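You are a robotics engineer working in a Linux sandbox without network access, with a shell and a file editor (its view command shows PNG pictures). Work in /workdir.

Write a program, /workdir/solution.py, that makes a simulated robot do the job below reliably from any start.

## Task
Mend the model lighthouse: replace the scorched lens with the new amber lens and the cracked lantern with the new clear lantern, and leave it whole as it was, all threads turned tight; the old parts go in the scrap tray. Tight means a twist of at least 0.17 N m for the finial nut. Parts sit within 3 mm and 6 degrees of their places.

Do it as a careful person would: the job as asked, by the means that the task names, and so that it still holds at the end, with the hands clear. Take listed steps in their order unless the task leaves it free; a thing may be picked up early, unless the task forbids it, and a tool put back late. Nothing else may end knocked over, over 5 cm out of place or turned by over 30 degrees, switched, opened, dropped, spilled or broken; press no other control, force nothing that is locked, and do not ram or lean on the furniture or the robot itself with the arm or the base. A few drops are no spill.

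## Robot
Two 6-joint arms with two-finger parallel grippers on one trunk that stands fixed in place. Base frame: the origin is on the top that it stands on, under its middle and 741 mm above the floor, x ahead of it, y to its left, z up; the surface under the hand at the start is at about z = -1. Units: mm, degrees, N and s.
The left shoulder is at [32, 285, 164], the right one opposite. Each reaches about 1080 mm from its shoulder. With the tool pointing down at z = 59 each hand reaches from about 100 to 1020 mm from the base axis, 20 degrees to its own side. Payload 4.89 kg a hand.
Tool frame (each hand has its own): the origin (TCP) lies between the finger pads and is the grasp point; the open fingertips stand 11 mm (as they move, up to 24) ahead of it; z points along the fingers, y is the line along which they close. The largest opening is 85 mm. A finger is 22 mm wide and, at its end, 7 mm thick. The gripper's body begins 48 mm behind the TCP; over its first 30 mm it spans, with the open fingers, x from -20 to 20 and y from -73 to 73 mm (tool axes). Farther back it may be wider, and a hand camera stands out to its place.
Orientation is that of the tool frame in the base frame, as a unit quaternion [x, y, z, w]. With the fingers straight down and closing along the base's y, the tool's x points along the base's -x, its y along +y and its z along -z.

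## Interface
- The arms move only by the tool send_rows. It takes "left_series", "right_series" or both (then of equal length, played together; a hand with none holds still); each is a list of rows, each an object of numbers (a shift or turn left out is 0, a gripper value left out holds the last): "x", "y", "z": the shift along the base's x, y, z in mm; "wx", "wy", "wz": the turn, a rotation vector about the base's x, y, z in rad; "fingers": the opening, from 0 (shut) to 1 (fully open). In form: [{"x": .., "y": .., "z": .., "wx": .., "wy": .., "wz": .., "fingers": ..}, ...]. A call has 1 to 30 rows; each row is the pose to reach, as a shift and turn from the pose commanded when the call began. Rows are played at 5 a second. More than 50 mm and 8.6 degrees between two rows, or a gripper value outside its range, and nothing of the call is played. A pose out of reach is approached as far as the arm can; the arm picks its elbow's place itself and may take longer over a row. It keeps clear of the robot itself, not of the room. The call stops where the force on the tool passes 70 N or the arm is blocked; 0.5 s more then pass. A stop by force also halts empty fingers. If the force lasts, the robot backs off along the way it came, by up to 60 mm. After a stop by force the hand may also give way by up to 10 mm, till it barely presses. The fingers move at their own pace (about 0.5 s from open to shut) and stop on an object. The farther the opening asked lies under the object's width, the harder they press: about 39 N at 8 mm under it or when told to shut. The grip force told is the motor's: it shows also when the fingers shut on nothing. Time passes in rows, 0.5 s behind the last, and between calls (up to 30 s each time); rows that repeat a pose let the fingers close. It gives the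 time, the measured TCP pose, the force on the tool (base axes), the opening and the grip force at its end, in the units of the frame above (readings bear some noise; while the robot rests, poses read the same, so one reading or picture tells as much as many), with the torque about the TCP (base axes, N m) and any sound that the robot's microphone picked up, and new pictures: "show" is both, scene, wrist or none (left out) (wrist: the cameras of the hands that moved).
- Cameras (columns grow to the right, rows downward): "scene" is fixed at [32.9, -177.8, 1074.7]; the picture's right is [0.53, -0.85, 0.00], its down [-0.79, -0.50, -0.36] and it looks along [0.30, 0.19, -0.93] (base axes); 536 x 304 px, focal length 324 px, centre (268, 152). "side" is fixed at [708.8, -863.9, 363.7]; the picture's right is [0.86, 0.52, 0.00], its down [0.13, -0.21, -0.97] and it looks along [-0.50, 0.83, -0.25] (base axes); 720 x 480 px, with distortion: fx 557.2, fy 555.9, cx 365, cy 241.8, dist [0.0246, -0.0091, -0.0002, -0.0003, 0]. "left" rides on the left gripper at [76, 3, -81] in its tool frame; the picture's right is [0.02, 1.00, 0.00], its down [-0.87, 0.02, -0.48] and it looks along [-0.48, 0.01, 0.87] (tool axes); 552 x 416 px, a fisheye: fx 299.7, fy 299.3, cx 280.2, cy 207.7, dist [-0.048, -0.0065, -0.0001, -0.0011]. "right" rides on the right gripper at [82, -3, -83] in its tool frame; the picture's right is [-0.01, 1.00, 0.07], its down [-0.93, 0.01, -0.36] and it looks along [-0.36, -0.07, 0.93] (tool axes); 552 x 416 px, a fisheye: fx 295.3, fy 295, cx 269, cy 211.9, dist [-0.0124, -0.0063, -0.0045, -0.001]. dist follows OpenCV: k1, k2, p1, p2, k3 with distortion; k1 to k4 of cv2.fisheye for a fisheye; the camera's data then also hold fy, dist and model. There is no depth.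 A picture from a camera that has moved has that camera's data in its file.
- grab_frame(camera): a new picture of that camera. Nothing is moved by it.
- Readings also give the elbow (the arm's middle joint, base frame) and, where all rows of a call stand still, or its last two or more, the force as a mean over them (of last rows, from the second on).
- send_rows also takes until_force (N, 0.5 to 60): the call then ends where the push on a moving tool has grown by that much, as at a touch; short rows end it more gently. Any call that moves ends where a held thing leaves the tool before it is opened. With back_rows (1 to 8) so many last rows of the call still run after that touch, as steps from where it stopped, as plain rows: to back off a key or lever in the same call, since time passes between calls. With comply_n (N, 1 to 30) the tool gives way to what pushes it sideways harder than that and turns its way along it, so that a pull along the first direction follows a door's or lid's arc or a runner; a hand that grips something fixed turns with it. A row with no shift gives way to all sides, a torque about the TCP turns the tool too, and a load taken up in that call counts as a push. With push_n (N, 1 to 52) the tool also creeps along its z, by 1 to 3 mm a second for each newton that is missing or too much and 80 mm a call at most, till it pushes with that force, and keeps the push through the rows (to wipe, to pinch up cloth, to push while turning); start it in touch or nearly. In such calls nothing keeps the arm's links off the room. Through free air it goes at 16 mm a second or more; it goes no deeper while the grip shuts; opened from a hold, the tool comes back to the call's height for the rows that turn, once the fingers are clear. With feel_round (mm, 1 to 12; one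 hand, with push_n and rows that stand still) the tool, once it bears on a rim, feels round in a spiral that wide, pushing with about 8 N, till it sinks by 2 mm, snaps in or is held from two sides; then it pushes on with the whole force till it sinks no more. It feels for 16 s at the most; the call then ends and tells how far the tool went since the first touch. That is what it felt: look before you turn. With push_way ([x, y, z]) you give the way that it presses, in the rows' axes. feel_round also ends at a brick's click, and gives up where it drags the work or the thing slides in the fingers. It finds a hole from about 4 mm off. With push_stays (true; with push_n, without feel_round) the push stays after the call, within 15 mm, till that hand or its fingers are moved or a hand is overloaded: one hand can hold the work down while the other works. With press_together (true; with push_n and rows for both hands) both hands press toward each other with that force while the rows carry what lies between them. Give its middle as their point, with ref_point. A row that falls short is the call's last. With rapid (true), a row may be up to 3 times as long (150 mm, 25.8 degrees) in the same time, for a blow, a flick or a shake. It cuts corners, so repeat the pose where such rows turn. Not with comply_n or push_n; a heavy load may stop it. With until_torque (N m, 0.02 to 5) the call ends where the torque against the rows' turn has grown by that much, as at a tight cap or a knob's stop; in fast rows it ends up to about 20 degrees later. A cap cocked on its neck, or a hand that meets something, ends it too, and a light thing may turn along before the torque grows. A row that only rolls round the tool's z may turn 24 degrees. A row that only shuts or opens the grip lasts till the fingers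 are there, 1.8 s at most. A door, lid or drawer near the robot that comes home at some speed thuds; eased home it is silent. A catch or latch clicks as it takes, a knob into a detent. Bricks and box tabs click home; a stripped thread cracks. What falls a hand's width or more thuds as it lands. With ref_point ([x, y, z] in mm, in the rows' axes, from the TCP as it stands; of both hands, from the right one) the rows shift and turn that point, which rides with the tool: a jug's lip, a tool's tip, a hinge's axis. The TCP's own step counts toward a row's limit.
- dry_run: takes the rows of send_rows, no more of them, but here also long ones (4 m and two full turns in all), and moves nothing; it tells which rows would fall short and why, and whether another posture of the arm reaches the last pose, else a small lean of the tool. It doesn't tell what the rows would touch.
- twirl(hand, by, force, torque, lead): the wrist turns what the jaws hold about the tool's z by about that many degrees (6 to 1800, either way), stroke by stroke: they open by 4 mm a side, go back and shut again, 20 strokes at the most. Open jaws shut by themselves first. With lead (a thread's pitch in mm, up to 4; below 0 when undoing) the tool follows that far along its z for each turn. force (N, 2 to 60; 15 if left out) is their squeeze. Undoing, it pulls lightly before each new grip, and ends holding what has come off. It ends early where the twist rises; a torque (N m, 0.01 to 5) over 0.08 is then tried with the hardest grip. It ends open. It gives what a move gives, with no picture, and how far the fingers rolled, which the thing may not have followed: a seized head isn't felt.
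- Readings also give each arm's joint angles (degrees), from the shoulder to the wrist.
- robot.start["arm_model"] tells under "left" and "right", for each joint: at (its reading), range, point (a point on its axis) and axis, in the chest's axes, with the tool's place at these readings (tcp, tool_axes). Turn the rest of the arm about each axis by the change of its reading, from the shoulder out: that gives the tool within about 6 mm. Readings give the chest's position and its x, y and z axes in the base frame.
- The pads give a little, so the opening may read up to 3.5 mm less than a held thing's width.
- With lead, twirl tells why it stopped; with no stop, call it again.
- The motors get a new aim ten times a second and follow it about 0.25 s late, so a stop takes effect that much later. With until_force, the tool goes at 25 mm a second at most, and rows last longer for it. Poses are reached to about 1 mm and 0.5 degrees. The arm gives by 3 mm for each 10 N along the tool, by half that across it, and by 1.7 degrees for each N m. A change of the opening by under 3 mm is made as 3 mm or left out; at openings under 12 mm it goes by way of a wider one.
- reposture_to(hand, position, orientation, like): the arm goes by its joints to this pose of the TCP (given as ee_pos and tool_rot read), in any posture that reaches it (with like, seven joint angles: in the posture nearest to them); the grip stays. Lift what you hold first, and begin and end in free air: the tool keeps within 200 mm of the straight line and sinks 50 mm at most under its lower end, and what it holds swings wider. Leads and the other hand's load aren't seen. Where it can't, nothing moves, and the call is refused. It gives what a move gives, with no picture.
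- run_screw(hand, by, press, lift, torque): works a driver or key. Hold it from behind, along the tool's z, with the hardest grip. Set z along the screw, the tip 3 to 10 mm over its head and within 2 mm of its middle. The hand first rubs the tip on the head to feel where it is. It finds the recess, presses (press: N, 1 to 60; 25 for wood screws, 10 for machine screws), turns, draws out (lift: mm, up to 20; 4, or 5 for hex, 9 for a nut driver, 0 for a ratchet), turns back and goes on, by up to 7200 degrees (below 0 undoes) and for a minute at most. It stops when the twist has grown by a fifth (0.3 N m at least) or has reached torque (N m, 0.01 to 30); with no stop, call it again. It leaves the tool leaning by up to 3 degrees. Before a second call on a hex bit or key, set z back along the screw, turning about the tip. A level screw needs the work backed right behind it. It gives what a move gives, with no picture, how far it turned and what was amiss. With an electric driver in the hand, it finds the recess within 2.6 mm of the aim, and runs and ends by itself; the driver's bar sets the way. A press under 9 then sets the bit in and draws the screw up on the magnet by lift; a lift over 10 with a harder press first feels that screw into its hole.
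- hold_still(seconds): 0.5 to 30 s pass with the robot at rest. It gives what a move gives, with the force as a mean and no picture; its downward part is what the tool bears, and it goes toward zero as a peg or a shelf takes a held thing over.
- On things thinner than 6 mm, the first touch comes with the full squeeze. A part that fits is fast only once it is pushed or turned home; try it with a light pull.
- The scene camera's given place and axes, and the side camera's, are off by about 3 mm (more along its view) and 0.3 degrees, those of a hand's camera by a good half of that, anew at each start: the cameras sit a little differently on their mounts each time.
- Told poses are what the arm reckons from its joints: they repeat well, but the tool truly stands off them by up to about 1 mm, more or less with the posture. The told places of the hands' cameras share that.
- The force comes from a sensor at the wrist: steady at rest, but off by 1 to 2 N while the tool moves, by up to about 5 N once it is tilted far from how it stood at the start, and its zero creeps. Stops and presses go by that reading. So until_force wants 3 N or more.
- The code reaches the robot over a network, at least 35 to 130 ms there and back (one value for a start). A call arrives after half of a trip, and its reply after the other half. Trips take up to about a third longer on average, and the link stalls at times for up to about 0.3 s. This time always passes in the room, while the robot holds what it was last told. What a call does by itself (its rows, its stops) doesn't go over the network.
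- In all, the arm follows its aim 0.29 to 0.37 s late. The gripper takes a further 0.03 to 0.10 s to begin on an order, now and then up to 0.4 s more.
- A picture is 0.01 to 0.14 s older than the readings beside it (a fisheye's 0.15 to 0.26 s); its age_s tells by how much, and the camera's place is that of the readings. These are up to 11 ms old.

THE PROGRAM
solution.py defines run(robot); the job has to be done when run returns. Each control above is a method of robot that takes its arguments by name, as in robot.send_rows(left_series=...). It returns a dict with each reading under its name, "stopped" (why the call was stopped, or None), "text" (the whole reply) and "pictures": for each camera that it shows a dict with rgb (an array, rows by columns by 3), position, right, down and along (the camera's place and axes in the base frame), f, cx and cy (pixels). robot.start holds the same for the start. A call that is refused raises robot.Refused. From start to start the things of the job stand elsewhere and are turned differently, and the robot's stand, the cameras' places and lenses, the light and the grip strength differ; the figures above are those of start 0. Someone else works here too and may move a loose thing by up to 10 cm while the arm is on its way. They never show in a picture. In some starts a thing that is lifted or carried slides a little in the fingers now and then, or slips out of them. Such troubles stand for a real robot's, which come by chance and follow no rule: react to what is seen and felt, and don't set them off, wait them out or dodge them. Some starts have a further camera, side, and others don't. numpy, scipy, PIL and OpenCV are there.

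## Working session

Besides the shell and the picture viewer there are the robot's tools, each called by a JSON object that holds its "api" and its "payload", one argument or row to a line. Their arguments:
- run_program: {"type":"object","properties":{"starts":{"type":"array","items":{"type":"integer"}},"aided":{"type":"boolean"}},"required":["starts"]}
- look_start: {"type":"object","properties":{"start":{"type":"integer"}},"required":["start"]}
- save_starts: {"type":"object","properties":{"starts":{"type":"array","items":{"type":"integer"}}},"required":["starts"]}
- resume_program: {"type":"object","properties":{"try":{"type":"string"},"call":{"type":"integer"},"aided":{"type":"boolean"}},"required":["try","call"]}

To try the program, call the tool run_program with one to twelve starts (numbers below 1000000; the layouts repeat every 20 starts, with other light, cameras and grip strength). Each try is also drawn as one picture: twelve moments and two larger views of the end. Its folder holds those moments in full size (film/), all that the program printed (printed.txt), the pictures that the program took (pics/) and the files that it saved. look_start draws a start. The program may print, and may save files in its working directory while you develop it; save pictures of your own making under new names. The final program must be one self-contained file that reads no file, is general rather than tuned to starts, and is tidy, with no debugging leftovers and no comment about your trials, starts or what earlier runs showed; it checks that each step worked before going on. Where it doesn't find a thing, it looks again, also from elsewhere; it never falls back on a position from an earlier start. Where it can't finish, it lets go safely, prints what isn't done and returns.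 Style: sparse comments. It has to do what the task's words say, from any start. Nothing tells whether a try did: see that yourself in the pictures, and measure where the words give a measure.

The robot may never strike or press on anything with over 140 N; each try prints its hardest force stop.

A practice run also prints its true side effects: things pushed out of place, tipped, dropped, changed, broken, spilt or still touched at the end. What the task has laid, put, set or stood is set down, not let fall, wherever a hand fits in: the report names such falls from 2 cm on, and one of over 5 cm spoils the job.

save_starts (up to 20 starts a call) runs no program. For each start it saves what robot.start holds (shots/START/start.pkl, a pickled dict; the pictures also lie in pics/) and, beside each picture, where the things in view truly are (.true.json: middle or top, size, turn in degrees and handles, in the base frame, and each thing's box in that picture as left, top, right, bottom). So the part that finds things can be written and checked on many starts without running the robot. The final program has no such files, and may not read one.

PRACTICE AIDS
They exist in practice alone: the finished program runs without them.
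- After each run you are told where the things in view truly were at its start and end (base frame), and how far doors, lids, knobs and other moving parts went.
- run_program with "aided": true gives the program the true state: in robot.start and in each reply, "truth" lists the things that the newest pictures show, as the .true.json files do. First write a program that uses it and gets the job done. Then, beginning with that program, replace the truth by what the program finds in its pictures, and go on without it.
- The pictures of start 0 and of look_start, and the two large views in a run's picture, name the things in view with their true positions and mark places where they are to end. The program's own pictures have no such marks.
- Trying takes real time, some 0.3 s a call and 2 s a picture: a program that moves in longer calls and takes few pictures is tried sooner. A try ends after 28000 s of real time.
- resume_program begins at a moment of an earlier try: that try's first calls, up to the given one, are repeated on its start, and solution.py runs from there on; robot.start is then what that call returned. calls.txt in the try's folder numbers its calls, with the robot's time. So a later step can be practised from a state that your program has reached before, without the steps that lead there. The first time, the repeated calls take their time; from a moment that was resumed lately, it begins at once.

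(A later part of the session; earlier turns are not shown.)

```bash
            views.append(self.look())
        arm.go(top + 80 * UP)
        views.append(self.look())
        tower, change = fit(bench.tower, views, (5, 5, 5, 0, 0, 3), (2, 2, 2, 0.2, 0.2, 0.2),
                            reaches=(12, 9, 6, 4, 3, 2, 1.5, 1.5))
        if tower.match < 0.42:
            raise Trouble("the views of the lighthouse do not agree")
        bench.tower = tower
        arm.mount, arm.calibrated = arm.mount + change, True

    def recognise(self, part, guess, views, reach):
        body = slide(guess, views[-1:], reach)
        if body.match < 0.2:
            return None
        body = self.bench.refit(body, views)
        return body if body.match > 0.42 and coloured(body, part.cue, views[-1]) else None

    def guesses(self, part):
        """Where a part may be: where it was last, then wherever it seems to show from farther off."""
        tried = []
        if part.body:
            yield part.body
        lookouts = self.lookouts()
        for _ in range(2):
            seen = [body for view in islice(lookouts, 3) for body in self.bench.sightings(part, view)]
            seen.sort(key=lambda body: -body.match - sum(b.match for b in seen if apart(b.middle, body.middle) < 14))
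            enough = len(tried) + 3
            for body in seen:
                if len(tried) < enough and all(apart(body.middle, place) > 15 for place in tried):
                    tried.append(body.middle)
                    yield body

    def find(self, part):
        """Brings the open hand over a loose part and gives the view from there."""
        bench, width = self.bench, self.bench.width(part)
        for guess in self.guesses(part):
            place = bench.floor(guess.middle)
            self.employ(lambda arm: apart(arm.base, place) > Arm.NEAREST)
            tcp = place + (part.grip + tip_reach(width)) * UP
            pose = self.handiest([Pose(tcp, yaw, 0, width) for yaw in self.arm.yaws(tcp)], part)
            self.travel(tcp + (90 if apart(place, bench.gallery.foot) > 90 else 150) * UP, pose.yaw, opening=width + 16)
            view = self.look()
            body = bench.likeliest(part, place, view)
            if body.match > (0.47 if body.tilt < 1 else 0.58) and coloured(body, part.cue, view):
                part.body = body
                return view
        part.body = None
        raise Trouble(f"the {part.name} is not to be found")


E
cat > src/h_handler.py <<'E'
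class Handler(Finder):
    """Takes, carries and sets down the parts."""

    PECKS = [(0, 0), (0, 0), (1, 0), (-1, 0), (0, 1), (0, -1), (2, 0), (-2, 0)]

    def __init__(self, robot):
        super().__init__(robot)
        self.in_hand = self.held_width = None

    @property
    def load(self):
        """The held part as it is in the room."""
        return self.in_hand.moved(self.arm.tcp, self.arm.rotation)

    @load.setter
    def load(self, body):
        self.in_hand = body.moved(-self.arm.tcp).moved(0, self.arm.rotation.inv())

    def holding(self):
        return abs(self.arm.opening - self.held_width + 0.7) < 2.8 and self.arm.squeeze > 8

    def shut_on(self, part, width):
        self.held_width = width
        self.arm.fingers(0 if part is self.bench.nut else width - 4.5)
        if not self.holding():
            self.arm.fingers(width + 16)
            raise Trouble(f"the fingers missed the {part.name}")

    def note_load(self, part, body):
        self.held = part
        x, y, z = turn(UP, -self.arm.yaw).apply(body.axis)
        if abs(y) < 0.7:
            body = replace(body, rotation=leaning(self.arm.yaw, np.degrees(np.arctan2(x, z))))
        self.load = fit(body, [self.arm.look()], (1, 1, 0.05, 0.1, 0.3, 1))[0]

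    def check_load(self):
        """Looks whether the held part has slid in the fingers."""
        views, before = [self.arm.look()], self.load
        if not self.holding():
            raise Trouble(f"the {self.held.name} has slipped out")
        now = fit(before, views, (0.5, 0.5, 0.03, 0.1, 0.3, 0), reaches=(2, 1.5, 1.5))[0]
        if now.match < 0.85 * min(before.match, 0.85) or apart(now.middle, before.middle) > 0.7:
            now = fit(before, views, (2, 2, 2, 0.3, 4, 0))[0]
            if now.match < 0.8 * before.match:
                guesses = [slide(before.changed(np.array([0, 0, -drop, 0, lean, 0])), views, 6)
                           for drop in (0, 3, 6, 10) for lean in (0, -9, 9, -18, 18)]
                guesses.sort(key=lambda body: -body.match)
                now = best([now] + [fit(guess, views, (3, 3, 3, 0.3, 8, 0))[0] for guess in guesses[:5]])
        self.load = now

    def laying(self, part, axis):
        """For a part with this axis in the tool frame: how far from upright it can be laid, and by which pitch."""
        if abs(axis[1]) > 0.7:
            return 90, 0.0
        lean = np.degrees(np.arctan2(-axis[0], -axis[2]))
        ways = [(rest, wrapped(lean - sign * rest, 180 if part.reversible else 360))
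                for rest in part.rests for sign in (1, -1)]
        ways = [way for way in ways if -64 < way[1] < 34]
        return min(ways, key=lambda way: (0 if self.bench.is_scrap(part) else way[0], abs(way[1])))

    def grip_point(self, part, foot):
        return foot + (part.grip + tip_reach(self.bench.width(part))) * UP

    def grasps(self, part, body):
        arm, width = self.arm, self.bench.width(part)
        if 10 < body.tilt < 170:
            ways = [(yaw, width) for yaw in arm.yaws(body.middle, 180, body.heading)]
        else:
            ways = [(yaw, width) for yaw in arm.yaws(body.middle, 10, arm.yaw)]
        if abs(body.tilt - 90) < 12:
            ways += [(yaw, part.shape.height * body.scale) for yaw in arm.yaws(body.middle, 180, body.heading + 90)]
        for yaw, across in ways:
            for pitch in (0, 30, -30, -60):
                rest, _ = self.laying(part, pointing(yaw, pitch).inv().apply(body.axis))
                cost = abs(pitch) / 4 + 4 * (across != width) + (0 if self.bench.is_scrap(part) else rest / 4)
                yield self.aimed(Pose(body.middle, yaw, pitch, across, cost), part, body)

    def aimed(self, pose, part, body):
        """The pose shifted so that its pads take the part."""
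        if body.tilt < 10 and not pose.pitch:
            return replace(pose, tcp=self.grip_point(part, body.point(part.waist) - part.waist * UP))
        tips = body.point(part.waist) + pose.rotation.apply([2.5, 0, min(0.4 * part.shape.radius, 7)])
        tips[2] = max(tips[2], body.bottom + 1.5 + 11 * abs(np.sin(np.radians(pose.pitch))))
        return replace(pose, tcp=tips - pose.rotation.apply(UP) * tip_reach(pose.width))

    def lower_round(self, part, tcp, pitch=0.0):
        """Lowers the open fingers round a part."""
        arm = self.arm
        arm.settle(tcp, pointing(arm.yaw, pitch), 1.0)
        if arm.shift(UP * (tcp[2] - arm.tcp[2]), step=4, until_force=5):
            arm.shift(1.5 * UP)
            if arm.tcp[2] > tcp[2] + 4:
                raise Trouble(f"the fingers met something beside the {part.name}")

    def pick_up(self, part):
        """Picks up a loose part as it lies; tells whether it stands upright in a plumb hand."""
        views = [self.find(part)]
        arm = self.arm
        pose = self.handiest(self.grasps(part, part.body), part)
        above = 2 * (part.body.middle[2] - part.body.bottom) - part.grip + 8
        if pose.pitch or abs(pose.yaw - arm.yaw) > 15:
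            self.travel(pose.tcp + 130 * UP, pose.yaw, pose.pitch)
        guard = {"until_force": 6, "step": 5} if self.bench.crowding(pose, part) > 14 else {}
        if arm.glide(pose.tcp + above * UP, pose.yaw, pose.pitch, pose.width + 14, **guard):
            raise Trouble(f"the hand met something over the {part.name}")
        for lowered in (False, True):
            views.append(self.look())
            part.body = self.recognise(part, part.body, views, 5)
            if not part.body:
                raise Trouble(f"the {part.name} has moved")
            if not lowered:
                self.lower_round(part, self.aimed(pose, part, part.body).tcp, pose.pitch)
        self.shut_on(part, pose.width)
        self.note_load(part, part.body)
        arm.go(arm.tcp + 40 * UP, pitch=pose.pitch, step=15)
        return part.body.tilt < 10 and not pose.pitch

    def take_off(self, part):
        arm, bench = self.arm, self.bench
        views = [self.find_tower(40, opening=bench.width(part) + 16)]
        body = self.recognise(part, bench.seated(part), views, 2)
        if not body:
            raise Trouble(f"the {part.name} is not on the tower")
        arm.go(self.grip_point(part, body.foot) + (part.shape.height - part.grip + 5) * UP)
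        self.lower_round(part, self.grip_point(part, body.foot))
        body = self.recognise(part, body, views + [self.look()], 2)
        if not body:
            raise Trouble("the lighthouse has moved")
        arm.settle(body.foot, pointing(arm.yaw), 0.6)
        self.shut_on(part, bench.width(part))
        self.lift_off(part, body)

    def lift_off(self, part, body):
        arm, bench = self.arm, self.bench
        self.note_load(part, body)
        start = arm.tcp
        if arm.shift(UP * (bench.gallery.point(GALLERY.height + 10) - body.foot)[2], step=5, until_force=9):
            if self.holding():
                arm.touch_down(arm.tcp[2] - start[2])
                self.release()
            self.held = None
            raise Trouble(f"the {part.name} did not come off the rod")
        bench.stack.remove(part)

    def release(self):
        """Lets the held part go and sees that it stays behind."""
        arm, body = self.arm, self.load
        for _ in range(5):
            arm.let_go()
            arm.shift(5 * UP)
            views = [arm.look()]
            seen = best(fit(body.moved(z * UP), views, (0.03, 0.03, 3, 0, 0, 0))[0] for z in (0, 7))
            if seen.match < 0.5 or seen.foot[2] < body.foot[2] + 4:
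                break
            arm.shift(-5 * UP)
            arm.fingers(self.held_width - 3)
        else:
            arm.fingers(self.held_width + 25)
        self.held.body, self.held = replace(body, scale=self.bench.gallery.scale), None

    def tcp_to_lay(self, place, yaw, pitch):
        body = self.in_hand.moved(0, pointing(yaw, pitch))
        return place - at_height(body.middle, body.bottom)

    def set_down(self, places):
        """Sets the held part down on the handiest of the places, as upright as the hand can."""
        part, arm = self.held, self.arm
        _, pitch = self.laying(part, self.in_hand.axis)
        poses = {Pose(self.tcp_to_lay(place, yaw, pitch), yaw, pitch, self.held_width, 2 * rank): place
                 for rank, place in enumerate(places) for yaw in arm.yaws(place, 15)}
        pose = self.handiest(poses, part)
        place, yaw = poses[pose], pose.yaw
        self.travel(pose.tcp + 50 * UP, yaw, pitch)
        self.check_load()
        _, pitch = self.laying(part, self.in_hand.axis)
        if (arm.glide(self.tcp_to_lay(place + 8 * UP, yaw, pitch), yaw, pitch, step=5, until_force=5)
                or not arm.touch_down(20) or self.load.bottom > place[2] + 7 or not self.holding()):
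            self.bench.bad_spots.append(place)
            raise Trouble(f"the {part.name} did not come to stand")
        self.release()
        arm.shift(45 * UP)

    def set_aside(self):
        self.set_down(self.bench.free_spots(self.arms, self.bench.gallery.foot, self.held))

    def upright_at(self, foot, yaw):
        """The TCP and pitch that stand the held part upright at a place."""
        x, _, z = self.in_hand.axis
        pitch = np.degrees(np.arctan2(-x, -z))
        pitch = pitch if abs(pitch) > 1.5 else 0.0
        return foot - pointing(yaw, pitch).apply(self.in_hand.foot), pitch

    def peck(self, yaw, offset, high, low):
        """Lowers the held part on the tower's axis between two heights; gives the height where it touched."""
        arm, gallery = self.arm, self.bench.gallery
        self.check_load()
        foot = at_height(gallery.foot, min(self.load.foot[2], gallery.point(high)[2]))
        tcp, pitch = self.upright_at(foot + pointing(yaw).apply([*offset, 0]), yaw)
        if abs(pitch - arm.angles[1]) > 1 or arm.tcp[2] > tcp[2] + 2:
            arm.glide(tcp, yaw, pitch, step=4, until_force=4)
        arm.settle(tcp, pointing(yaw, pitch))
        if not arm.touch_down(self.load.foot[2] - gallery.point(low)[2]) or not self.holding():
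            raise Trouble(f"the {self.held.name} did not meet the tower")
        return gallery.to_own(self.load.foot)[2]

    def put_on_rod(self, entry, deep_enough):
        """Lowers the held part over the rod, through its tight entry, until it rests deep enough."""
        part, arm, bench = self.held, self.arm, self.bench
        view = self.find_tower(self.in_hand.foot[2] + 25, back=45)
        yaw = arm.yaw
        self.check_load()
        tcp, pitch = self.upright_at(bench.gallery.point(GALLERY.height + 14), yaw)
        arm.go(tcp, yaw, pitch)
        if part is not bench.roof and not self.spot_tower([view, self.look()], 3):
            raise Trouble("the lighthouse has moved")
        # A touch beside the hole tells how far the part really is from the camera.
        error = bench.gallery.scale * (self.peck(yaw, (0, 3.5), entry + 6, entry - 10) - entry)
        ray = self.load.middle - arm.look().camera()[0]
        self.load = fit(self.load.moved(-error * ray / ray[2]), [arm.look()], (1, 1, 0.03, 0.1, 0.3, 1))[0]
        for offset in self.PECKS if abs(error) < 6 else ():
            arm.shift(2.5 * UP)
            if self.peck(yaw, offset, entry + 4, part.seat - 7) < deep_enough:
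                return
        raise Trouble(f"the {part.name} did not go onto the tower")


E
cat > src/i_job.py <<'E'
class Job(Handler):
    THREAD_PITCH = 1.0
    SNUG, TIGHT, WELL_TIGHT, AIM = 0.07, 0.19, 0.23, 0.27
    DRAG_PER_NEWTON = 0.001

    def __init__(self, robot):
        super().__init__(robot)
        self.mishaps = (Trouble, robot.Refused)
        self.steadying = None

    def steady_tower(self):
        return False

    def leave_tower(self):
        pass

    def see_nut(self):
        """Brings the open hand over the tower; gives the view and how far the nut stands over its seat."""
        bench = self.bench
        view = self.find_tower(60, opening=bench.width(bench.nut) + 16)
        seated = bench.seated(bench.nut)
        body = best(fit(seated.moved(z * UP), [view], (0.03, 0.03, 2, 0, 0, 0))[0] for z in (0, 3, 6))
        if body.match < 0.42:
            bench.stack.remove(bench.nut)
            bench.nut.body = None
            raise Trouble("the nut is not on the rod")
        return view, max(body.foot[2] - seated.foot[2], 0)

    def nut_grip_point(self, rise):
        return self.grip_point(self.bench.nut, self.bench.seated(self.bench.nut).foot + np.clip(rise, 0, 7) * UP)

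    def reach_for_nut(self):
        view, rise = self.see_nut()
        self.lower_round(self.bench.nut, self.nut_grip_point(rise))
        if not self.spot_tower([view, self.look()], 3):
            raise Trouble("the lighthouse has moved")
        return rise

    def grip_nut(self, rise, way):
        """Takes the nut anew, with the wrist wound back for a stroke one way (1 tightens); gives push and twist."""
        arm, nut = self.arm, self.bench.nut
        self.held = None
        if arm.squeeze > 8:
            arm.let_go()
        tcp = self.nut_grip_point(rise)
        if abs(arm.angles[1]) > 1 or apart(arm.tcp, tcp) > 3:
            arm.go(tcp)
        arm.roll(self.stroke_left(-way), rise=tcp[2] - arm.tcp[2])
        arm.settle(tcp, pointing(arm.yaw), 0.6)
        unloaded = arm.push, arm.twist
        self.shut_on(nut, self.bench.width(nut))
        return unloaded

    def stroke_left(self, way):
        return self.arm.yaw - self.arm.middle_yaw(self.arm.tcp) + way * Arm.WRIST_RANGE

    def spin(self, way, slack):
        """Runs the nut along its thread for one stroke; gives how far it should have risen and whether it bound."""
        arm, begun = self.arm, self.arm.yaw
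        bound = arm.roll(self.stroke_left(way), step=12 if way > 0 else 18, push_n=10, until_torque=self.SNUG)
        return (arm.yaw - begun) / 360 * self.THREAD_PITCH, bound or way * (arm.twist - slack) > self.SNUG

    def wrench(self, way, unloaded, slack, enough):
        """Turns the nut in small steps, bearing down so that the tower stays put; gives the twists felt."""
        arm, twists = self.arm, []
        push = 3 if self.steadying else np.clip(0.5 * arm.squeeze, 16, 30)
        arm.press(unloaded + push)
        for _ in range(12):
            arm.roll(way * (3 if twists and twists[-1] > 0.2 else 5))
            twists.append(way * (arm.twist - slack) - self.DRAG_PER_NEWTON * push)
            slipping = len(twists) > 4 and way * (twists[-1] - twists[-5]) < 0.03
            if enough(twists) or slipping and not self.steadying:
                break
        arm.press(unloaded + 3)
        return twists

    def loosen(self, rise):
        for _ in range(2):
            twists = self.wrench(-1, *self.grip_nut(rise, -1), lambda t: len(t) > 2 and max(t[-2:]) < 0.05)
            if twists[-1] < 0.06 or not self.steady_tower():
                break
        self.leave_tower()

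    def tighten(self, rise):
        """Gives the greatest twist that the nut took."""
        twist = 0.0
        for _ in range(2):
            twist = max(twist, *self.wrench(1, *self.grip_nut(rise, 1), lambda t: t[-1] > self.AIM))
            if not self.SNUG < twist < self.WELL_TIGHT:
                break
            self.steady_tower()
        self.leave_tower()
        return twist

    def comes_free(self, unloaded):
        """Tries the nut with a light pull."""
        self.arm.press(unloaded)
        start = self.arm.tcp[2]
        for _ in range(8):
            if self.arm.push < unloaded - 1.5:
                return False
            if self.arm.tcp[2] > start + 3:
                return True
            self.arm.shift(1.0 * UP)
        return False

    def unscrew(self):
        arm, nut = self.arm, self.bench.nut
        rise = self.reach_for_nut()
        self.loosen(rise)
        for _ in range(14):
            unloaded, slack = self.grip_nut(rise, -1)
            risen, bound = self.spin(-1, slack)
            rise += risen
            if bound and rise < 2:
                break
            if rise > 5 and self.comes_free(unloaded):
                body = Body(NUT, arm.tcp - self.grip_point(nut, 0), self.bench.gallery.scale)
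                self.lift_off(nut, fit(body, [arm.look()], (0.1, 0.1, 2, 0, 0, 0.5))[0])
                return
        raise Trouble("the nut does not come off")

    def screw_on(self):
        bench = self.bench
        rise = (self.load.foot - bench.seated(bench.nut).foot)[2] if self.held else self.reach_for_nut()
        for _ in range(14):
            risen, bound = self.spin(1, self.grip_nut(rise, 1)[1])
            rise += risen
            twist = self.tighten(rise) if bound else 0.0
            if twist > self.SNUG:
                break
        if twist < self.TIGHT:
            raise Trouble("the nut does not get tight")

    def take(self, part):
        """Gets a part into the hand: upright, unless it is scrap."""
        bench = self.bench
        if self.held is part:
            return
        if part in bench.stack:
            return self.unscrew() if part is bench.nut else self.take_off(part)
        for _ in range(7):
            if self.pick_up(part) or bench.is_scrap(part):
                return
            self.set_aside()
        raise Trouble(f"the {part.name} will not stand upright")

    def reaches_scrap(self, arm):
        return apart(arm.base, self.bench.scrap.centre) > Arm.NEAREST - 5

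    def park(self, part):
        self.employ(self.reaches_scrap)
        self.take(part)
        self.set_aside()

    def discard(self, part):
        bench = self.bench
        self.employ(self.reaches_scrap)
        self.take(part)
        self.travel(at_height(bench.scrap.centre, bench.table + 240))
        if not bench.spot_scrap_tray([self.look()]) and not bench.spot_scrap_tray(list(islice(self.lookouts(), 3))):
            raise Trouble("the scrap tray is not to be seen")
        self.set_down(bench.scrap_spots(part, self.arm))

    def install(self, part):
        bench = self.bench
        self.take(part)
        self.put_on_rod(bench.lens.seat if part is bench.lantern else GALLERY.height, part.seat + 2.8)
        self.release()
        bench.stack.append(part)
        self.arm.shift(UP * (bench.gallery.point(GALLERY.height + 40) - self.arm.tcp)[2])
        if not self.recognise(part, bench.seated(part), [self.look()], 3):
            raise Trouble(f"the {part.name} does not sit in its place")

    def fasten(self, nut):
        if nut not in self.bench.stack:
            self.take(nut)
            self.put_on_rod(GALLERY.height, GALLERY.height - 3)
            self.bench.stack.append(nut)
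        self.screw_on()
        self.withdraw()
        if self.see_nut()[1] > 2.5:
            self.park(nut)
            raise Trouble("the nut is stuck above its seat")

    def check_scrap(self, part):
        bench = self.bench
        views = list(islice(self.lookouts(), 3))
        bench.spot_scrap_tray(views)
        if not part.body or best(slide(part.body, [view], 12) for view in views).match < 0.3:
            self.find(part)
        if bench.scrap.margin(part.body.middle) < 10:
            self.discard(part)

    def withdraw(self):
        """Lifts the hand clear, with nothing in it but a part that it carries."""
        arm = self.arm
        self.leave_tower()
        arm.rest()
        if self.held and not self.holding():
            self.held.body = None
            self.lost, self.held = self.held, None
        if not self.held and arm.squeeze > 8:
            arm.let_go(16 if arm.opening > 10 else 40)
        if arm.tcp[2] < 245:
            arm.shift(UP * (250 - arm.tcp[2]), step=10)

    def recover(self):
        """Empties the hand after a mishap and sees whether a lost part has dropped onto the rod."""
        bench, part = self.bench, self.held
        self.withdraw()
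        if self.held:
            self.set_aside()
        elif part and apart(self.arm.tcp, bench.gallery.foot) < 100:
            self.travel(bench.gallery.point(GALLERY.height + 60), opening=bench.width(part) + 16)
            views = [self.look()]
            seen = [self.recognise(part, bench.seated(part).moved(z * UP), views, 4) for z in (0, 6)]
            if any(body and body.match > 0.55 for body in seen):
                bench.stack.append(part)

    def attempt(self, step, *parts, tries=6):
        """Does a step, anew after each mishap; gives the last mishap if it never worked."""
        mishap = None
        for _ in range(tries):
            try:
                if mishap:
                    self.recover()
                return step(*parts)
            except self.mishaps as error:
                mishap = error
        return mishap

    def steps(self):
        bench = self.bench
        return [("find the lighthouse and the trays", self.survey),
                ("take off the finial nut", self.park, bench.nut),
                ("take off the roof", self.park, bench.roof),
                ("put the cracked lantern in the scrap tray", self.discard, bench.old_lantern),
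                ("put the scorched lens in the scrap tray", self.discard, bench.old_lens),
                ("fit the amber lens", self.install, bench.lens),
                ("fit the clear lantern", self.install, bench.lantern),
                ("put the roof back", self.install, bench.roof),
                ("screw the finial nut tight", self.fasten, bench.nut),
                ("check that the cracked lantern is in the tray", self.check_scrap, bench.old_lantern),
                ("check that the scorched lens is in the tray", self.check_scrap, bench.old_lens)]


def run(robot):
    job = Job(robot)
    steps = job.steps()
    for index, (_, *step) in enumerate(steps):
        mishap = job.attempt(*step)
        if mishap:
            job.attempt(job.recover, tries=3)
            print(f"Stopped: {mishap}. Not done: {'; '.join(name for name, *_ in steps[index:])}.")
            return
    print("The lighthouse is mended.")
E
python3 - <<'E'
from ed import sub
sub('harness.py',("('look','width','grip_point','holding','pose_for','stroke_left','reaches_scrap','steps')","('look','grip_point','holding','upright_at','tcp_to_lay','aimed','laying','nut_grip_point','stroke_left','reaches_scrap','steps','attempt')"),
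("for n in('fit','slide','find_tray','coloured'): trace(globals(),n,True)","""for n in('fit','slide','find_tray','coloured'): trace(globals(),n,True)
def mute(n):
    f=getattr(Bench,n)
    def g(s,*a):
        k=len(H.log); r=f(s,*a); del H.log[k:]; say(n,short(list(a)),'->',short(r),tru(NAMES[a[0].name])); return r
    setattr(Bench,n,g)
mute('likeliest'); mute('sightings')
_fingers=Arm.fingers
def fingers(s,o):
    z,w=s.tcp[2],s.opening; r=_fingers(s,o)
    if o>w+5 and s.tcp[2]<z-0.7: note('cling %.1f'%(z-s.tcp[2]))
    return r
Arm.fingers=fingers"""),
("    if isinstance(x,Part): return x.name\n","    if isinstance(x,Part): return x.name\n    if isinstance(x,Pose): return f'P({x.tcp} y{x.yaw:.0f} p{x.pitch:.0f} w{x.width:.0f} c{x.cost:.0f})'\n    if isinstance(x,dict) or isinstance(x,list) and len(x)>13: return '.'\n"),
("if H.touch!=1: note('pecks',n,H.touch)","if H.touch>2: note('pecks',n,H.touch-1)"),
("""_roll=Arm.roll
def roll(s,d,*a,**k):
    r=_roll(s,d,*a,**k)
    if abs(d)<=5 and not k: H.tw.append('%.2f@%.0f'%(s.twist,s.push))
    return r
Arm.roll=roll; H.tw=[]
def twl(n):
    f=getattr(Job,n)
    def g(s,*a):
        H.tw=[]
        try: return f(s,*a)
        finally: note(n,*H.tw)
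    setattr(Job,n,g)
twl('loosen'); twl('tighten')
""","""_wrench=Job.wrench
def wrench(s,way,*a):
    r=_wrench(s,way,*a); note('+-'[way<0],'g%.0f'%s.arm.squeeze,*['%.0f'%(100*t) for t in r]); return r
Job.wrench=wrench
_release=Job.release
def release(s):
    n=H.n; _release(s)
    if H.n>n+4: note('release took',H.n-n)
Job.release=release
_attempt=Job.attempt
def attempt(s,step,*a,**k):
    H.states.append((H.n,step.__name__,a and a[0].name,snap(s))); return _attempt(s,step,*a,**k)
Job.attempt=attempt
def flat(b): return b and (b.foot,b.scale,b.rotation.as_quat(),b.match)
def unflat(shape,f): return f and Body(shape,f[0],f[1],Rotation.from_quat(f[2]),f[3])
def snap(j):
    b=j.bench
    return dict(arm=j.arms.index(j.arm),arms=[(a.mount,a.ground,a.calibrated) for a in j.arms],gallery=flat(b.gallery),parts=[flat(p.body) for p in b.parts],
                stack=[b.parts.index(p) for p in b.stack],trays=[t and (t.centre,t.heading) for t in (b.scrap,b.spares)],clutter=None if b.clutter is None else np.packbits(b.clutter>0))
def restore(j,d):
    b=j.bench; j.arm=j.arms[d['arm']]
    for a,x in zip(j.arms,d['arms']): a.mount,a.ground,a.calibrated=x
    b.gallery=unflat(GALLERY,d['gallery']); b.stack=[b.parts[k] for k in d['stack']]
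    for p,f in zip(b.parts,d['parts']): p.body=unflat(p.shape,f)
    b.scrap,b.spares=[t and Tray(*t) for t in d['trays']]
    b.clutter=ndimage.distance_transform_edt(np.unpackbits(d['clutter'])[:CELLS[...,0].size].reshape(CELLS.shape[:2]))*CELL
"""),
("pickle.dump(H.views,open('views.pkl','wb'))","pickle.dump(H.views,open('views.pkl','wb')); pickle.dump(H.states,open('states.pkl','wb'))"),
("> [rl]" if False else "if name=='check_load' and (np.linalg.norm(j.in_hand.foot-H.ref.foot)>0.7)","if name=='check_load' and (np.linalg.norm(j.in_hand.foot-H.ref.foot)>2.5)"),
("                if extra and any('sound' in q or 'hear' in q for q in extra): note(str(extra)[:100])\n",""),
("            if k=='dry_run' and","            if r.get('heard'): note(r['heard'])\n            if k=='dry_run' and"))
sub('i_job.py',("""            self.held.body = None
            self.lost, self.held = self.held, None
""","""            self.held.body = self.held = None
"""))
sub('h_handler.py',("""        ray = self.load.middle - arm.look().camera()[0]
        self.load = fit(self.load.moved(-error * ray / ray[2]), [arm.look()], (1, 1, 0.03, 0.1, 0.3, 1))[0]
""","""        view = arm.look()
        ray = self.load.middle - view.camera()[0]
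        self.load = fit(self.load.moved(-error * ray / ray[2]), [view], (1, 1, 0.03, 0.1, 0.3, 1))[0]
"""))
E
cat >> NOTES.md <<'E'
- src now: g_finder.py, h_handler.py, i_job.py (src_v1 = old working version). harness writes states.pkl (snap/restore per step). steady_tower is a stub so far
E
cat > x_stuck.py <<'E'

def _run(robot):
    job=Job(robot); arm=job.arm
    arm.let_go(); note('free after',H.n,arm.tcp,arm.push,arm.opening); robot.grab_frame(camera='right'); note(tru('finial nut'))
    arm.roll(60); robot.grab_frame(camera='right'); note(tru('finial nut'))
E
./mk.sh dev x_stuck.py
```

```text
(no output)
```

{"api": "resume_program", "payload": {
  "try": "027_start37",
  "call": 88,
  "aided": true
}}

```text
start 37: the program ran to its end; ended at 134 s after 8 calls; force stops 0; side effects: the hand isn't clear of lh finial; lh finial was turned back after it was tightened; picture: runs/035_start37/film.png
truly, at the start (base frame, mm): lighthouse tower middle [364.0, -20.0, 76.0], turned -120.0 degrees; amber lens middle [283.0, 243.0, 10.0], turned -117.0 degrees; clear lantern middle [291.0, 150.0, 16.0], turned 7.0 degrees; lantern roof middle [363.0, -20.0, 137.0], turned -120.0 degrees; finial nut middle [363.0, -20.0, 160.0], turned -120.0 degrees; cracked lantern middle [363.0, -20.0, 108.0], turned -120.0 degrees; scrap tray top [296.0, -253.0, -3.0], turned -103.0 degrees; red t-shirt middle [390.0, 456.0, 34.0], its own corners (two of the hem, then the upper outer ends) [[388.0, 530.0, -1.0], [407.0, 444.0, -1.0], [287.0, 436.0, -2.0], [470.0, 512.0, -2.0]], the middle of its top edge [322.0, 380.0, 1.0], 16% lying open; shirt basket middle [381.0, 459.0, 22.0], turned -178.0 degrees
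truly, at the end (base frame, mm): lighthouse tower middle [366.0, -22.0, 78.0], turned -125.0 degrees; amber lens middle [283.0, 243.0, 10.0], turned -117.0 degrees; clear lantern middle [291.0, 150.0, 16.0], turned 7.0 degrees; lantern roof middle [363.0, -22.0, 138.0], turned -125.0 degrees; finial nut middle [363.0, -22.0, 166.0], turned 58.0 degrees; cracked lantern middle [364.0, -22.0, 109.0], turned -125.0 degrees; scrap tray top [296.0, -253.0, -3.0], turned -103.0 degrees; scrap tray middle [296.0, -253.0, 6.0], turned -103.0 degrees; spares tray middle [276.0, 211.0, -1.0], turned -88.0 degrees
[1] cling 2.5
[3] cling 2.4
[5] free after 5 [363.6 -19.1 179.7] -3.1 37.8
[6] finial nut@6 [365.0, -24.0, 166.0] z[153.0, 178.0] yaw119.0 tilt1
[8] finial nut@8 [363.0, -22.0, 166.0] z[153.0, 178.0] yaw58.0 tilt1
cpu 0
```

{"api": "resume_program", "payload": {
  "try": "034_start53",
  "call": 73,
  "aided": true
}}

```text
start 53: the program ran to its end; ended at 96 s after 6 calls; force stops 0; side effects: the hand isn't clear of lh tower; lh finial was turned back after it was tightened; picture: runs/036_start53/film.png
truly, at the start (base frame, mm): lighthouse tower middle [315.0, 18.0, 77.0], turned -122.0 degrees; amber lens middle [324.0, 235.0, 14.0], turned -47.0 degrees; clear lantern middle [310.0, 144.0, 20.0], turned 4.0 degrees; lantern roof middle [315.0, 18.0, 135.0], turned -122.0 degrees; finial nut middle [315.0, 18.0, 156.0], turned -122.0 degrees; cracked lantern middle [315.0, 18.0, 107.0], turned -122.0 degrees; scrap tray top [332.0, -275.0, 3.0], turned -117.0 degrees; water jug middle [537.0, 220.0, 103.0], turned -6.0 degrees; scrap tray middle [332.0, -275.0, 11.0], turned -117.0 degrees; polishing cloth middle [423.0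, -472.0, 16.0], its own corners [[502.0, -489.0, -1.0], [516.0, -414.0, 11.0], [314.0, -475.0, -1.0], [399.0, -588.0, -1.0]], 29% lying open; red t-shirt middle [424.0, 450.0, 40.0], its own corners (two of the hem, then the upper outer ends) [[422.0, 524.0, 4.0], [441.0, 439.0, 4.0], [321.0, 431.0, 3.0], [504.0, 507.0, 3.0]], the middle of its top edge [356.0, 375.0, 7.0], 16% lying open
truly, at the end (base frame, mm): lighthouse tower middle [315.0, 18.0, 78.0], turned -122.0 degrees; amber lens middle [324.0, 235.0, 14.0], turned -47.0 degrees; clear lantern middle [310.0, 144.0, 20.0], turned 4.0 degrees; lantern roof middle [314.0, 18.0, 135.0], turned -122.0 degrees; finial nut middle [315.0, 19.0, 159.0], turned 105.0 degrees; cracked lantern middle [314.0, 18.0, 108.0], turned -122.0 degrees; scrap tray top [332.0, -275.0, 3.0], turned -117.0 degrees; spares tray middle [308.0, 202.0, 4.0], turned -88.0 degrees; water jug middle [537.0, 220.0, 103.0], turned -6.0 degrees; scrap tray middle [332.0, -275.0, 11.0], turned -117.0 degrees
[1] cling 2.2
[3] free after 3 [315.1  17.4 174.1] -1.2 36.0
[4] finial nut@4 [312.0, 22.0, 160.0] z[148.0, 172.0] yaw165.0 tilt2
[6] finial nut@6 [315.0, 19.0, 159.0] z[147.0, 171.0] yaw105.0 tilt0
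cpu 0
```

```bash
cd /workdir && wc -l src/*.py && cat mk.sh harness.py
```

```text
   55 src/a_head.py
  277 src/b_vision.py
   15 src/c_shapes.py
   91 src/d_cues.py
  196 src/e_arm.py
  187 src/f_bench.py
  167 src/g_finder.py
  227 src/h_handler.py
  256 src/i_job.py
 1471 total
#!/bin/bash
# mk.sh dev|final
cd /workdir; if [ "$1" = final ]; then cat src/*.py > solution.py; else cat src/*.py harness.py $2 > solution.py; fi; python3 -c "import solution"


# ---- development harness ----
import pickle, time, traceback, functools, inspect
np.set_printoptions(precision=2, suppress=True, linewidth=200)
NAMES={'finial nut':'finial nut','roof':'lantern roof','cracked lantern':'cracked lantern','scorched lens':'scorched lens','clear lantern':'clear lantern','amber lens':'amber lens'}
class H: log=[]; depth=0; n=0; clock=0; T={}; job=None; views=[]; notes=[]; states=[]
def say(*a): H.log.append(f'{H.n:4d} {H.clock:6.1f} '+'  '*H.depth+' '.join(str(x) for x in a))
def note(*a): say('!!',*a); H.notes.append(f'[{H.n}] '+' '.join(str(x) for x in a))
def short(x):
    if isinstance(x,Body): return f'B({x.foot} s{x.scale:.3f} t{x.tilt:.1f} m{x.match:.2f})'
    if isinstance(x,Part): return x.name
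    if isinstance(x,Pose): return f'P({x.tcp} y{x.yaw:.0f} p{x.pitch:.0f} w{x.width:.0f} c{x.cost:.0f})'
    if isinstance(x,dict) or isinstance(x,list) and len(x)>13: return '.'
    if isinstance(x,View): return f'V{x.id}'
    if isinstance(x,Tray): return f'Tray({x.centre[:2]},{x.heading})'
    if isinstance(x,(list,tuple)): return '['+','.join(short(y) for y in x[:12])+']'
    if isinstance(x,float): return f'{x:.2f}'
    if isinstance(x,np.ndarray): return str(x) if x.size<8 else f'arr{x.shape}'
    if callable(x) or inspect.isgenerator(x) or isinstance(x,Rotation): return '.'
    return str(x)
class Spy:
    def __init__(s,r): s.r=r; s.start=r.start; s.Refused=r.Refused
    def __getattr__(s,k):
        def call(**kw):
            r=getattr(s.r,k)(**kw); H.n+=1; H.clock=r.get('clock',H.clock)
            for t in r.get('truth') or []:
                if isinstance(t,dict) and 'centre' in t: H.T[t['name']]=dict(t,n=H.n)
            if k=='send_rows':
                h='left' if 'left_series' in kw else 'right'
                extra={q:v for q,v in r.items() if not q.startswith(('left_','right_','chest','stopped')) and 'joints allow' not in q and q not in('text','clock','pictures','truth','arm_model')}
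                say('>',h[0],len(kw[h+'_series']),{q:v for q,v in kw.items() if 'series' not in q} or '',r[h+'_ee_pos'],'j7',r[h+'_joint angles'][6],'F',r[h+'_ft_force'],'Tz',r[h+'_torque'][2],'w',r[h+'_width'],'g',r[h+'_grip_force'],str(r['stopped'] or '')[:70],str(extra or '')[:150])
            if r.get('heard'): note(r['heard'])
            if k=='dry_run' and 'would fall short' in r['text']: say('dry',r['text'][:130].replace('\n',' '))
            return r
        return call
def tru(name):
    t=H.T.get(name); return f"{name}@{t['n']} {t['centre']} z{t['foot_top_z']} yaw{t['yaw']} tilt{t['tilt']}" if t else ''
def trace(owner,name,quiet=False):
    f=owner[name] if isinstance(owner,dict) else getattr(owner,name)
    @functools.wraps(f)
    def g(*a,**k):
        args=a if isinstance(owner,dict) else a[1:]
        if not quiet: say(name,*[short(x) for x in args],k or '')
        H.depth+=1
        try: r=f(*a,**k)
        except Trouble as e:
            if not getattr(e,'told',0): e.told=1; note('TROUBLE in',name,':',e)
            raise
        finally: H.depth-=1
        if quiet: say(name,short(args[1]) if len(args)>1 else '','->',short(r))
        elif r is not None: say('<-',name,short(r))
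        j=H.job
        if name in('note_load','check_load') and j.held:
            say('   load',short(j.load),'mid',j.load.middle,'in hand',j.in_hand.foot,tru(NAMES[j.held.name]))
            if name=='check_load' and (np.linalg.norm(j.in_hand.foot-H.ref.foot)>2.5): note('slid',j.held.name,j.in_hand.foot-H.ref.foot,'tilt %.1f m%.2f'%(180-j.in_hand.tilt,j.in_hand.match))
            H.ref=j.in_hand
        if name in('calibrate','find_tower','screw_on','unscrew'): say('   tower',short(j.bench.gallery),'table %.1f'%j.bench.table,'mount',j.arm.mount,tru('lighthouse tower'),tru('finial nut'))
        if name=='touch_down' and j.held: say('   foot over gallery %.2f over table %.2f'%((j.load.foot[2]-j.bench.gallery.foot[2])/j.bench.gallery.scale,j.load.foot[2]-j.bench.table)); H.touch=getattr(H,'touch',0)+1
        return r
    if isinstance(owner,dict): owner[name]=g
    else: setattr(owner,name,g)
for cls in Job.__mro__[:-1]:
  for n,f in list(vars(cls).items()):
    if inspect.isfunction(f) and not n.startswith('_') and not inspect.isgeneratorfunction(f) and n not in('look','grip_point','holding','upright_at','tcp_to_lay','aimed','laying','nut_grip_point','stroke_left','reaches_scrap','steps','attempt'): trace(cls,n)
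for n in('fit','slide','find_tray','coloured'): trace(globals(),n,True)
def mute(n):
    f=getattr(Bench,n)
    def g(s,*a):
        k=len(H.log); r=f(s,*a); del H.log[k:]; say(n,short(list(a)),'->',short(r),tru(NAMES[a[0].name])); return r
    setattr(Bench,n,g)
mute('likeliest'); mute('sightings')
_fingers=Arm.fingers
def fingers(s,o):
    z,w=s.tcp[2],s.opening; r=_fingers(s,o)
    if o>w+5 and s.tcp[2]<z-0.7: note('cling %.1f'%(z-s.tcp[2]))
    return r
Arm.fingers=fingers
trace(Arm,'touch_down')
_look=Arm.look
def look(s,*a,**k):
    v=_look(s,*a,**k); v.id=H.n; H.views.append((H.n,s.name,(v.hand[0],v.hand[1].as_quat(),*v.hand[2:]),v.mount,v.ground,{k:t for k,t in H.T.items() if t['n']==H.n})); return v
Arm.look=look
_rod=Job.put_on_rod
def rod(s,*a):
    H.touch=0; n=s.held.name
    try: return _rod(s,*a)
    finally:
        if H.touch>2: note('pecks',n,H.touch-1)
Job.put_on_rod=rod
_wrench=Job.wrench
def wrench(s,way,*a):
    r=_wrench(s,way,*a); note('+-'[way<0],'g%.0f'%s.arm.squeeze,*['%.0f'%(100*t) for t in r]); return r
Job.wrench=wrench
_release=Job.release
def release(s):
    n=H.n; _release(s)
    if H.n>n+4: note('release took',H.n-n)
Job.release=release
_attempt=Job.attempt
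def attempt(s,step,*a,**k):
    H.states.append((H.n,step.__name__,a and a[0].name,snap(s))); return _attempt(s,step,*a,**k)
Job.attempt=attempt
def flat(b): return b and (b.foot,b.scale,b.rotation.as_quat(),b.match)
def unflat(shape,f): return f and Body(shape,f[0],f[1],Rotation.from_quat(f[2]),f[3])
def snap(j):
    b=j.bench
    return dict(arm=j.arms.index(j.arm),arms=[(a.mount,a.ground,a.calibrated) for a in j.arms],gallery=flat(b.gallery),parts=[flat(p.body) for p in b.parts],
                stack=[b.parts.index(p) for p in b.stack],trays=[t and (t.centre,t.heading) for t in (b.scrap,b.spares)],clutter=None if b.clutter is None else np.packbits(b.clutter>0))
def restore(j,d):
    b=j.bench; j.arm=j.arms[d['arm']]
    for a,x in zip(j.arms,d['arms']): a.mount,a.ground,a.calibrated=x
    b.gallery=unflat(GALLERY,d['gallery']); b.stack=[b.parts[k] for k in d['stack']]
    for p,f in zip(b.parts,d['parts']): p.body=unflat(p.shape,f)
    b.scrap,b.spares=[t and Tray(*t) for t in d['trays']]
    b.clutter=ndimage.distance_transform_edt(np.unpackbits(d['clutter'])[:CELLS[...,0].size].reshape(CELLS.shape[:2]))*CELL
_init=Job.__init__
def init(s,r): H.job=s; _init(s,r)
Job.__init__=init
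_run=run
def run(robot):
    t0=time.process_time()
    try: _run(Spy(robot))
    except Exception: note(traceback.format_exc()[-500:])
    finally:
        open('log.txt','w').write('\n'.join(H.log)+'\n'); pickle.dump(H.views,open('views.pkl','wb')); pickle.dump(H.states,open('states.pkl','wb'))
        print('\n'.join(H.notes[:25])); print('cpu %.0f'%(time.process_time()-t0))
```

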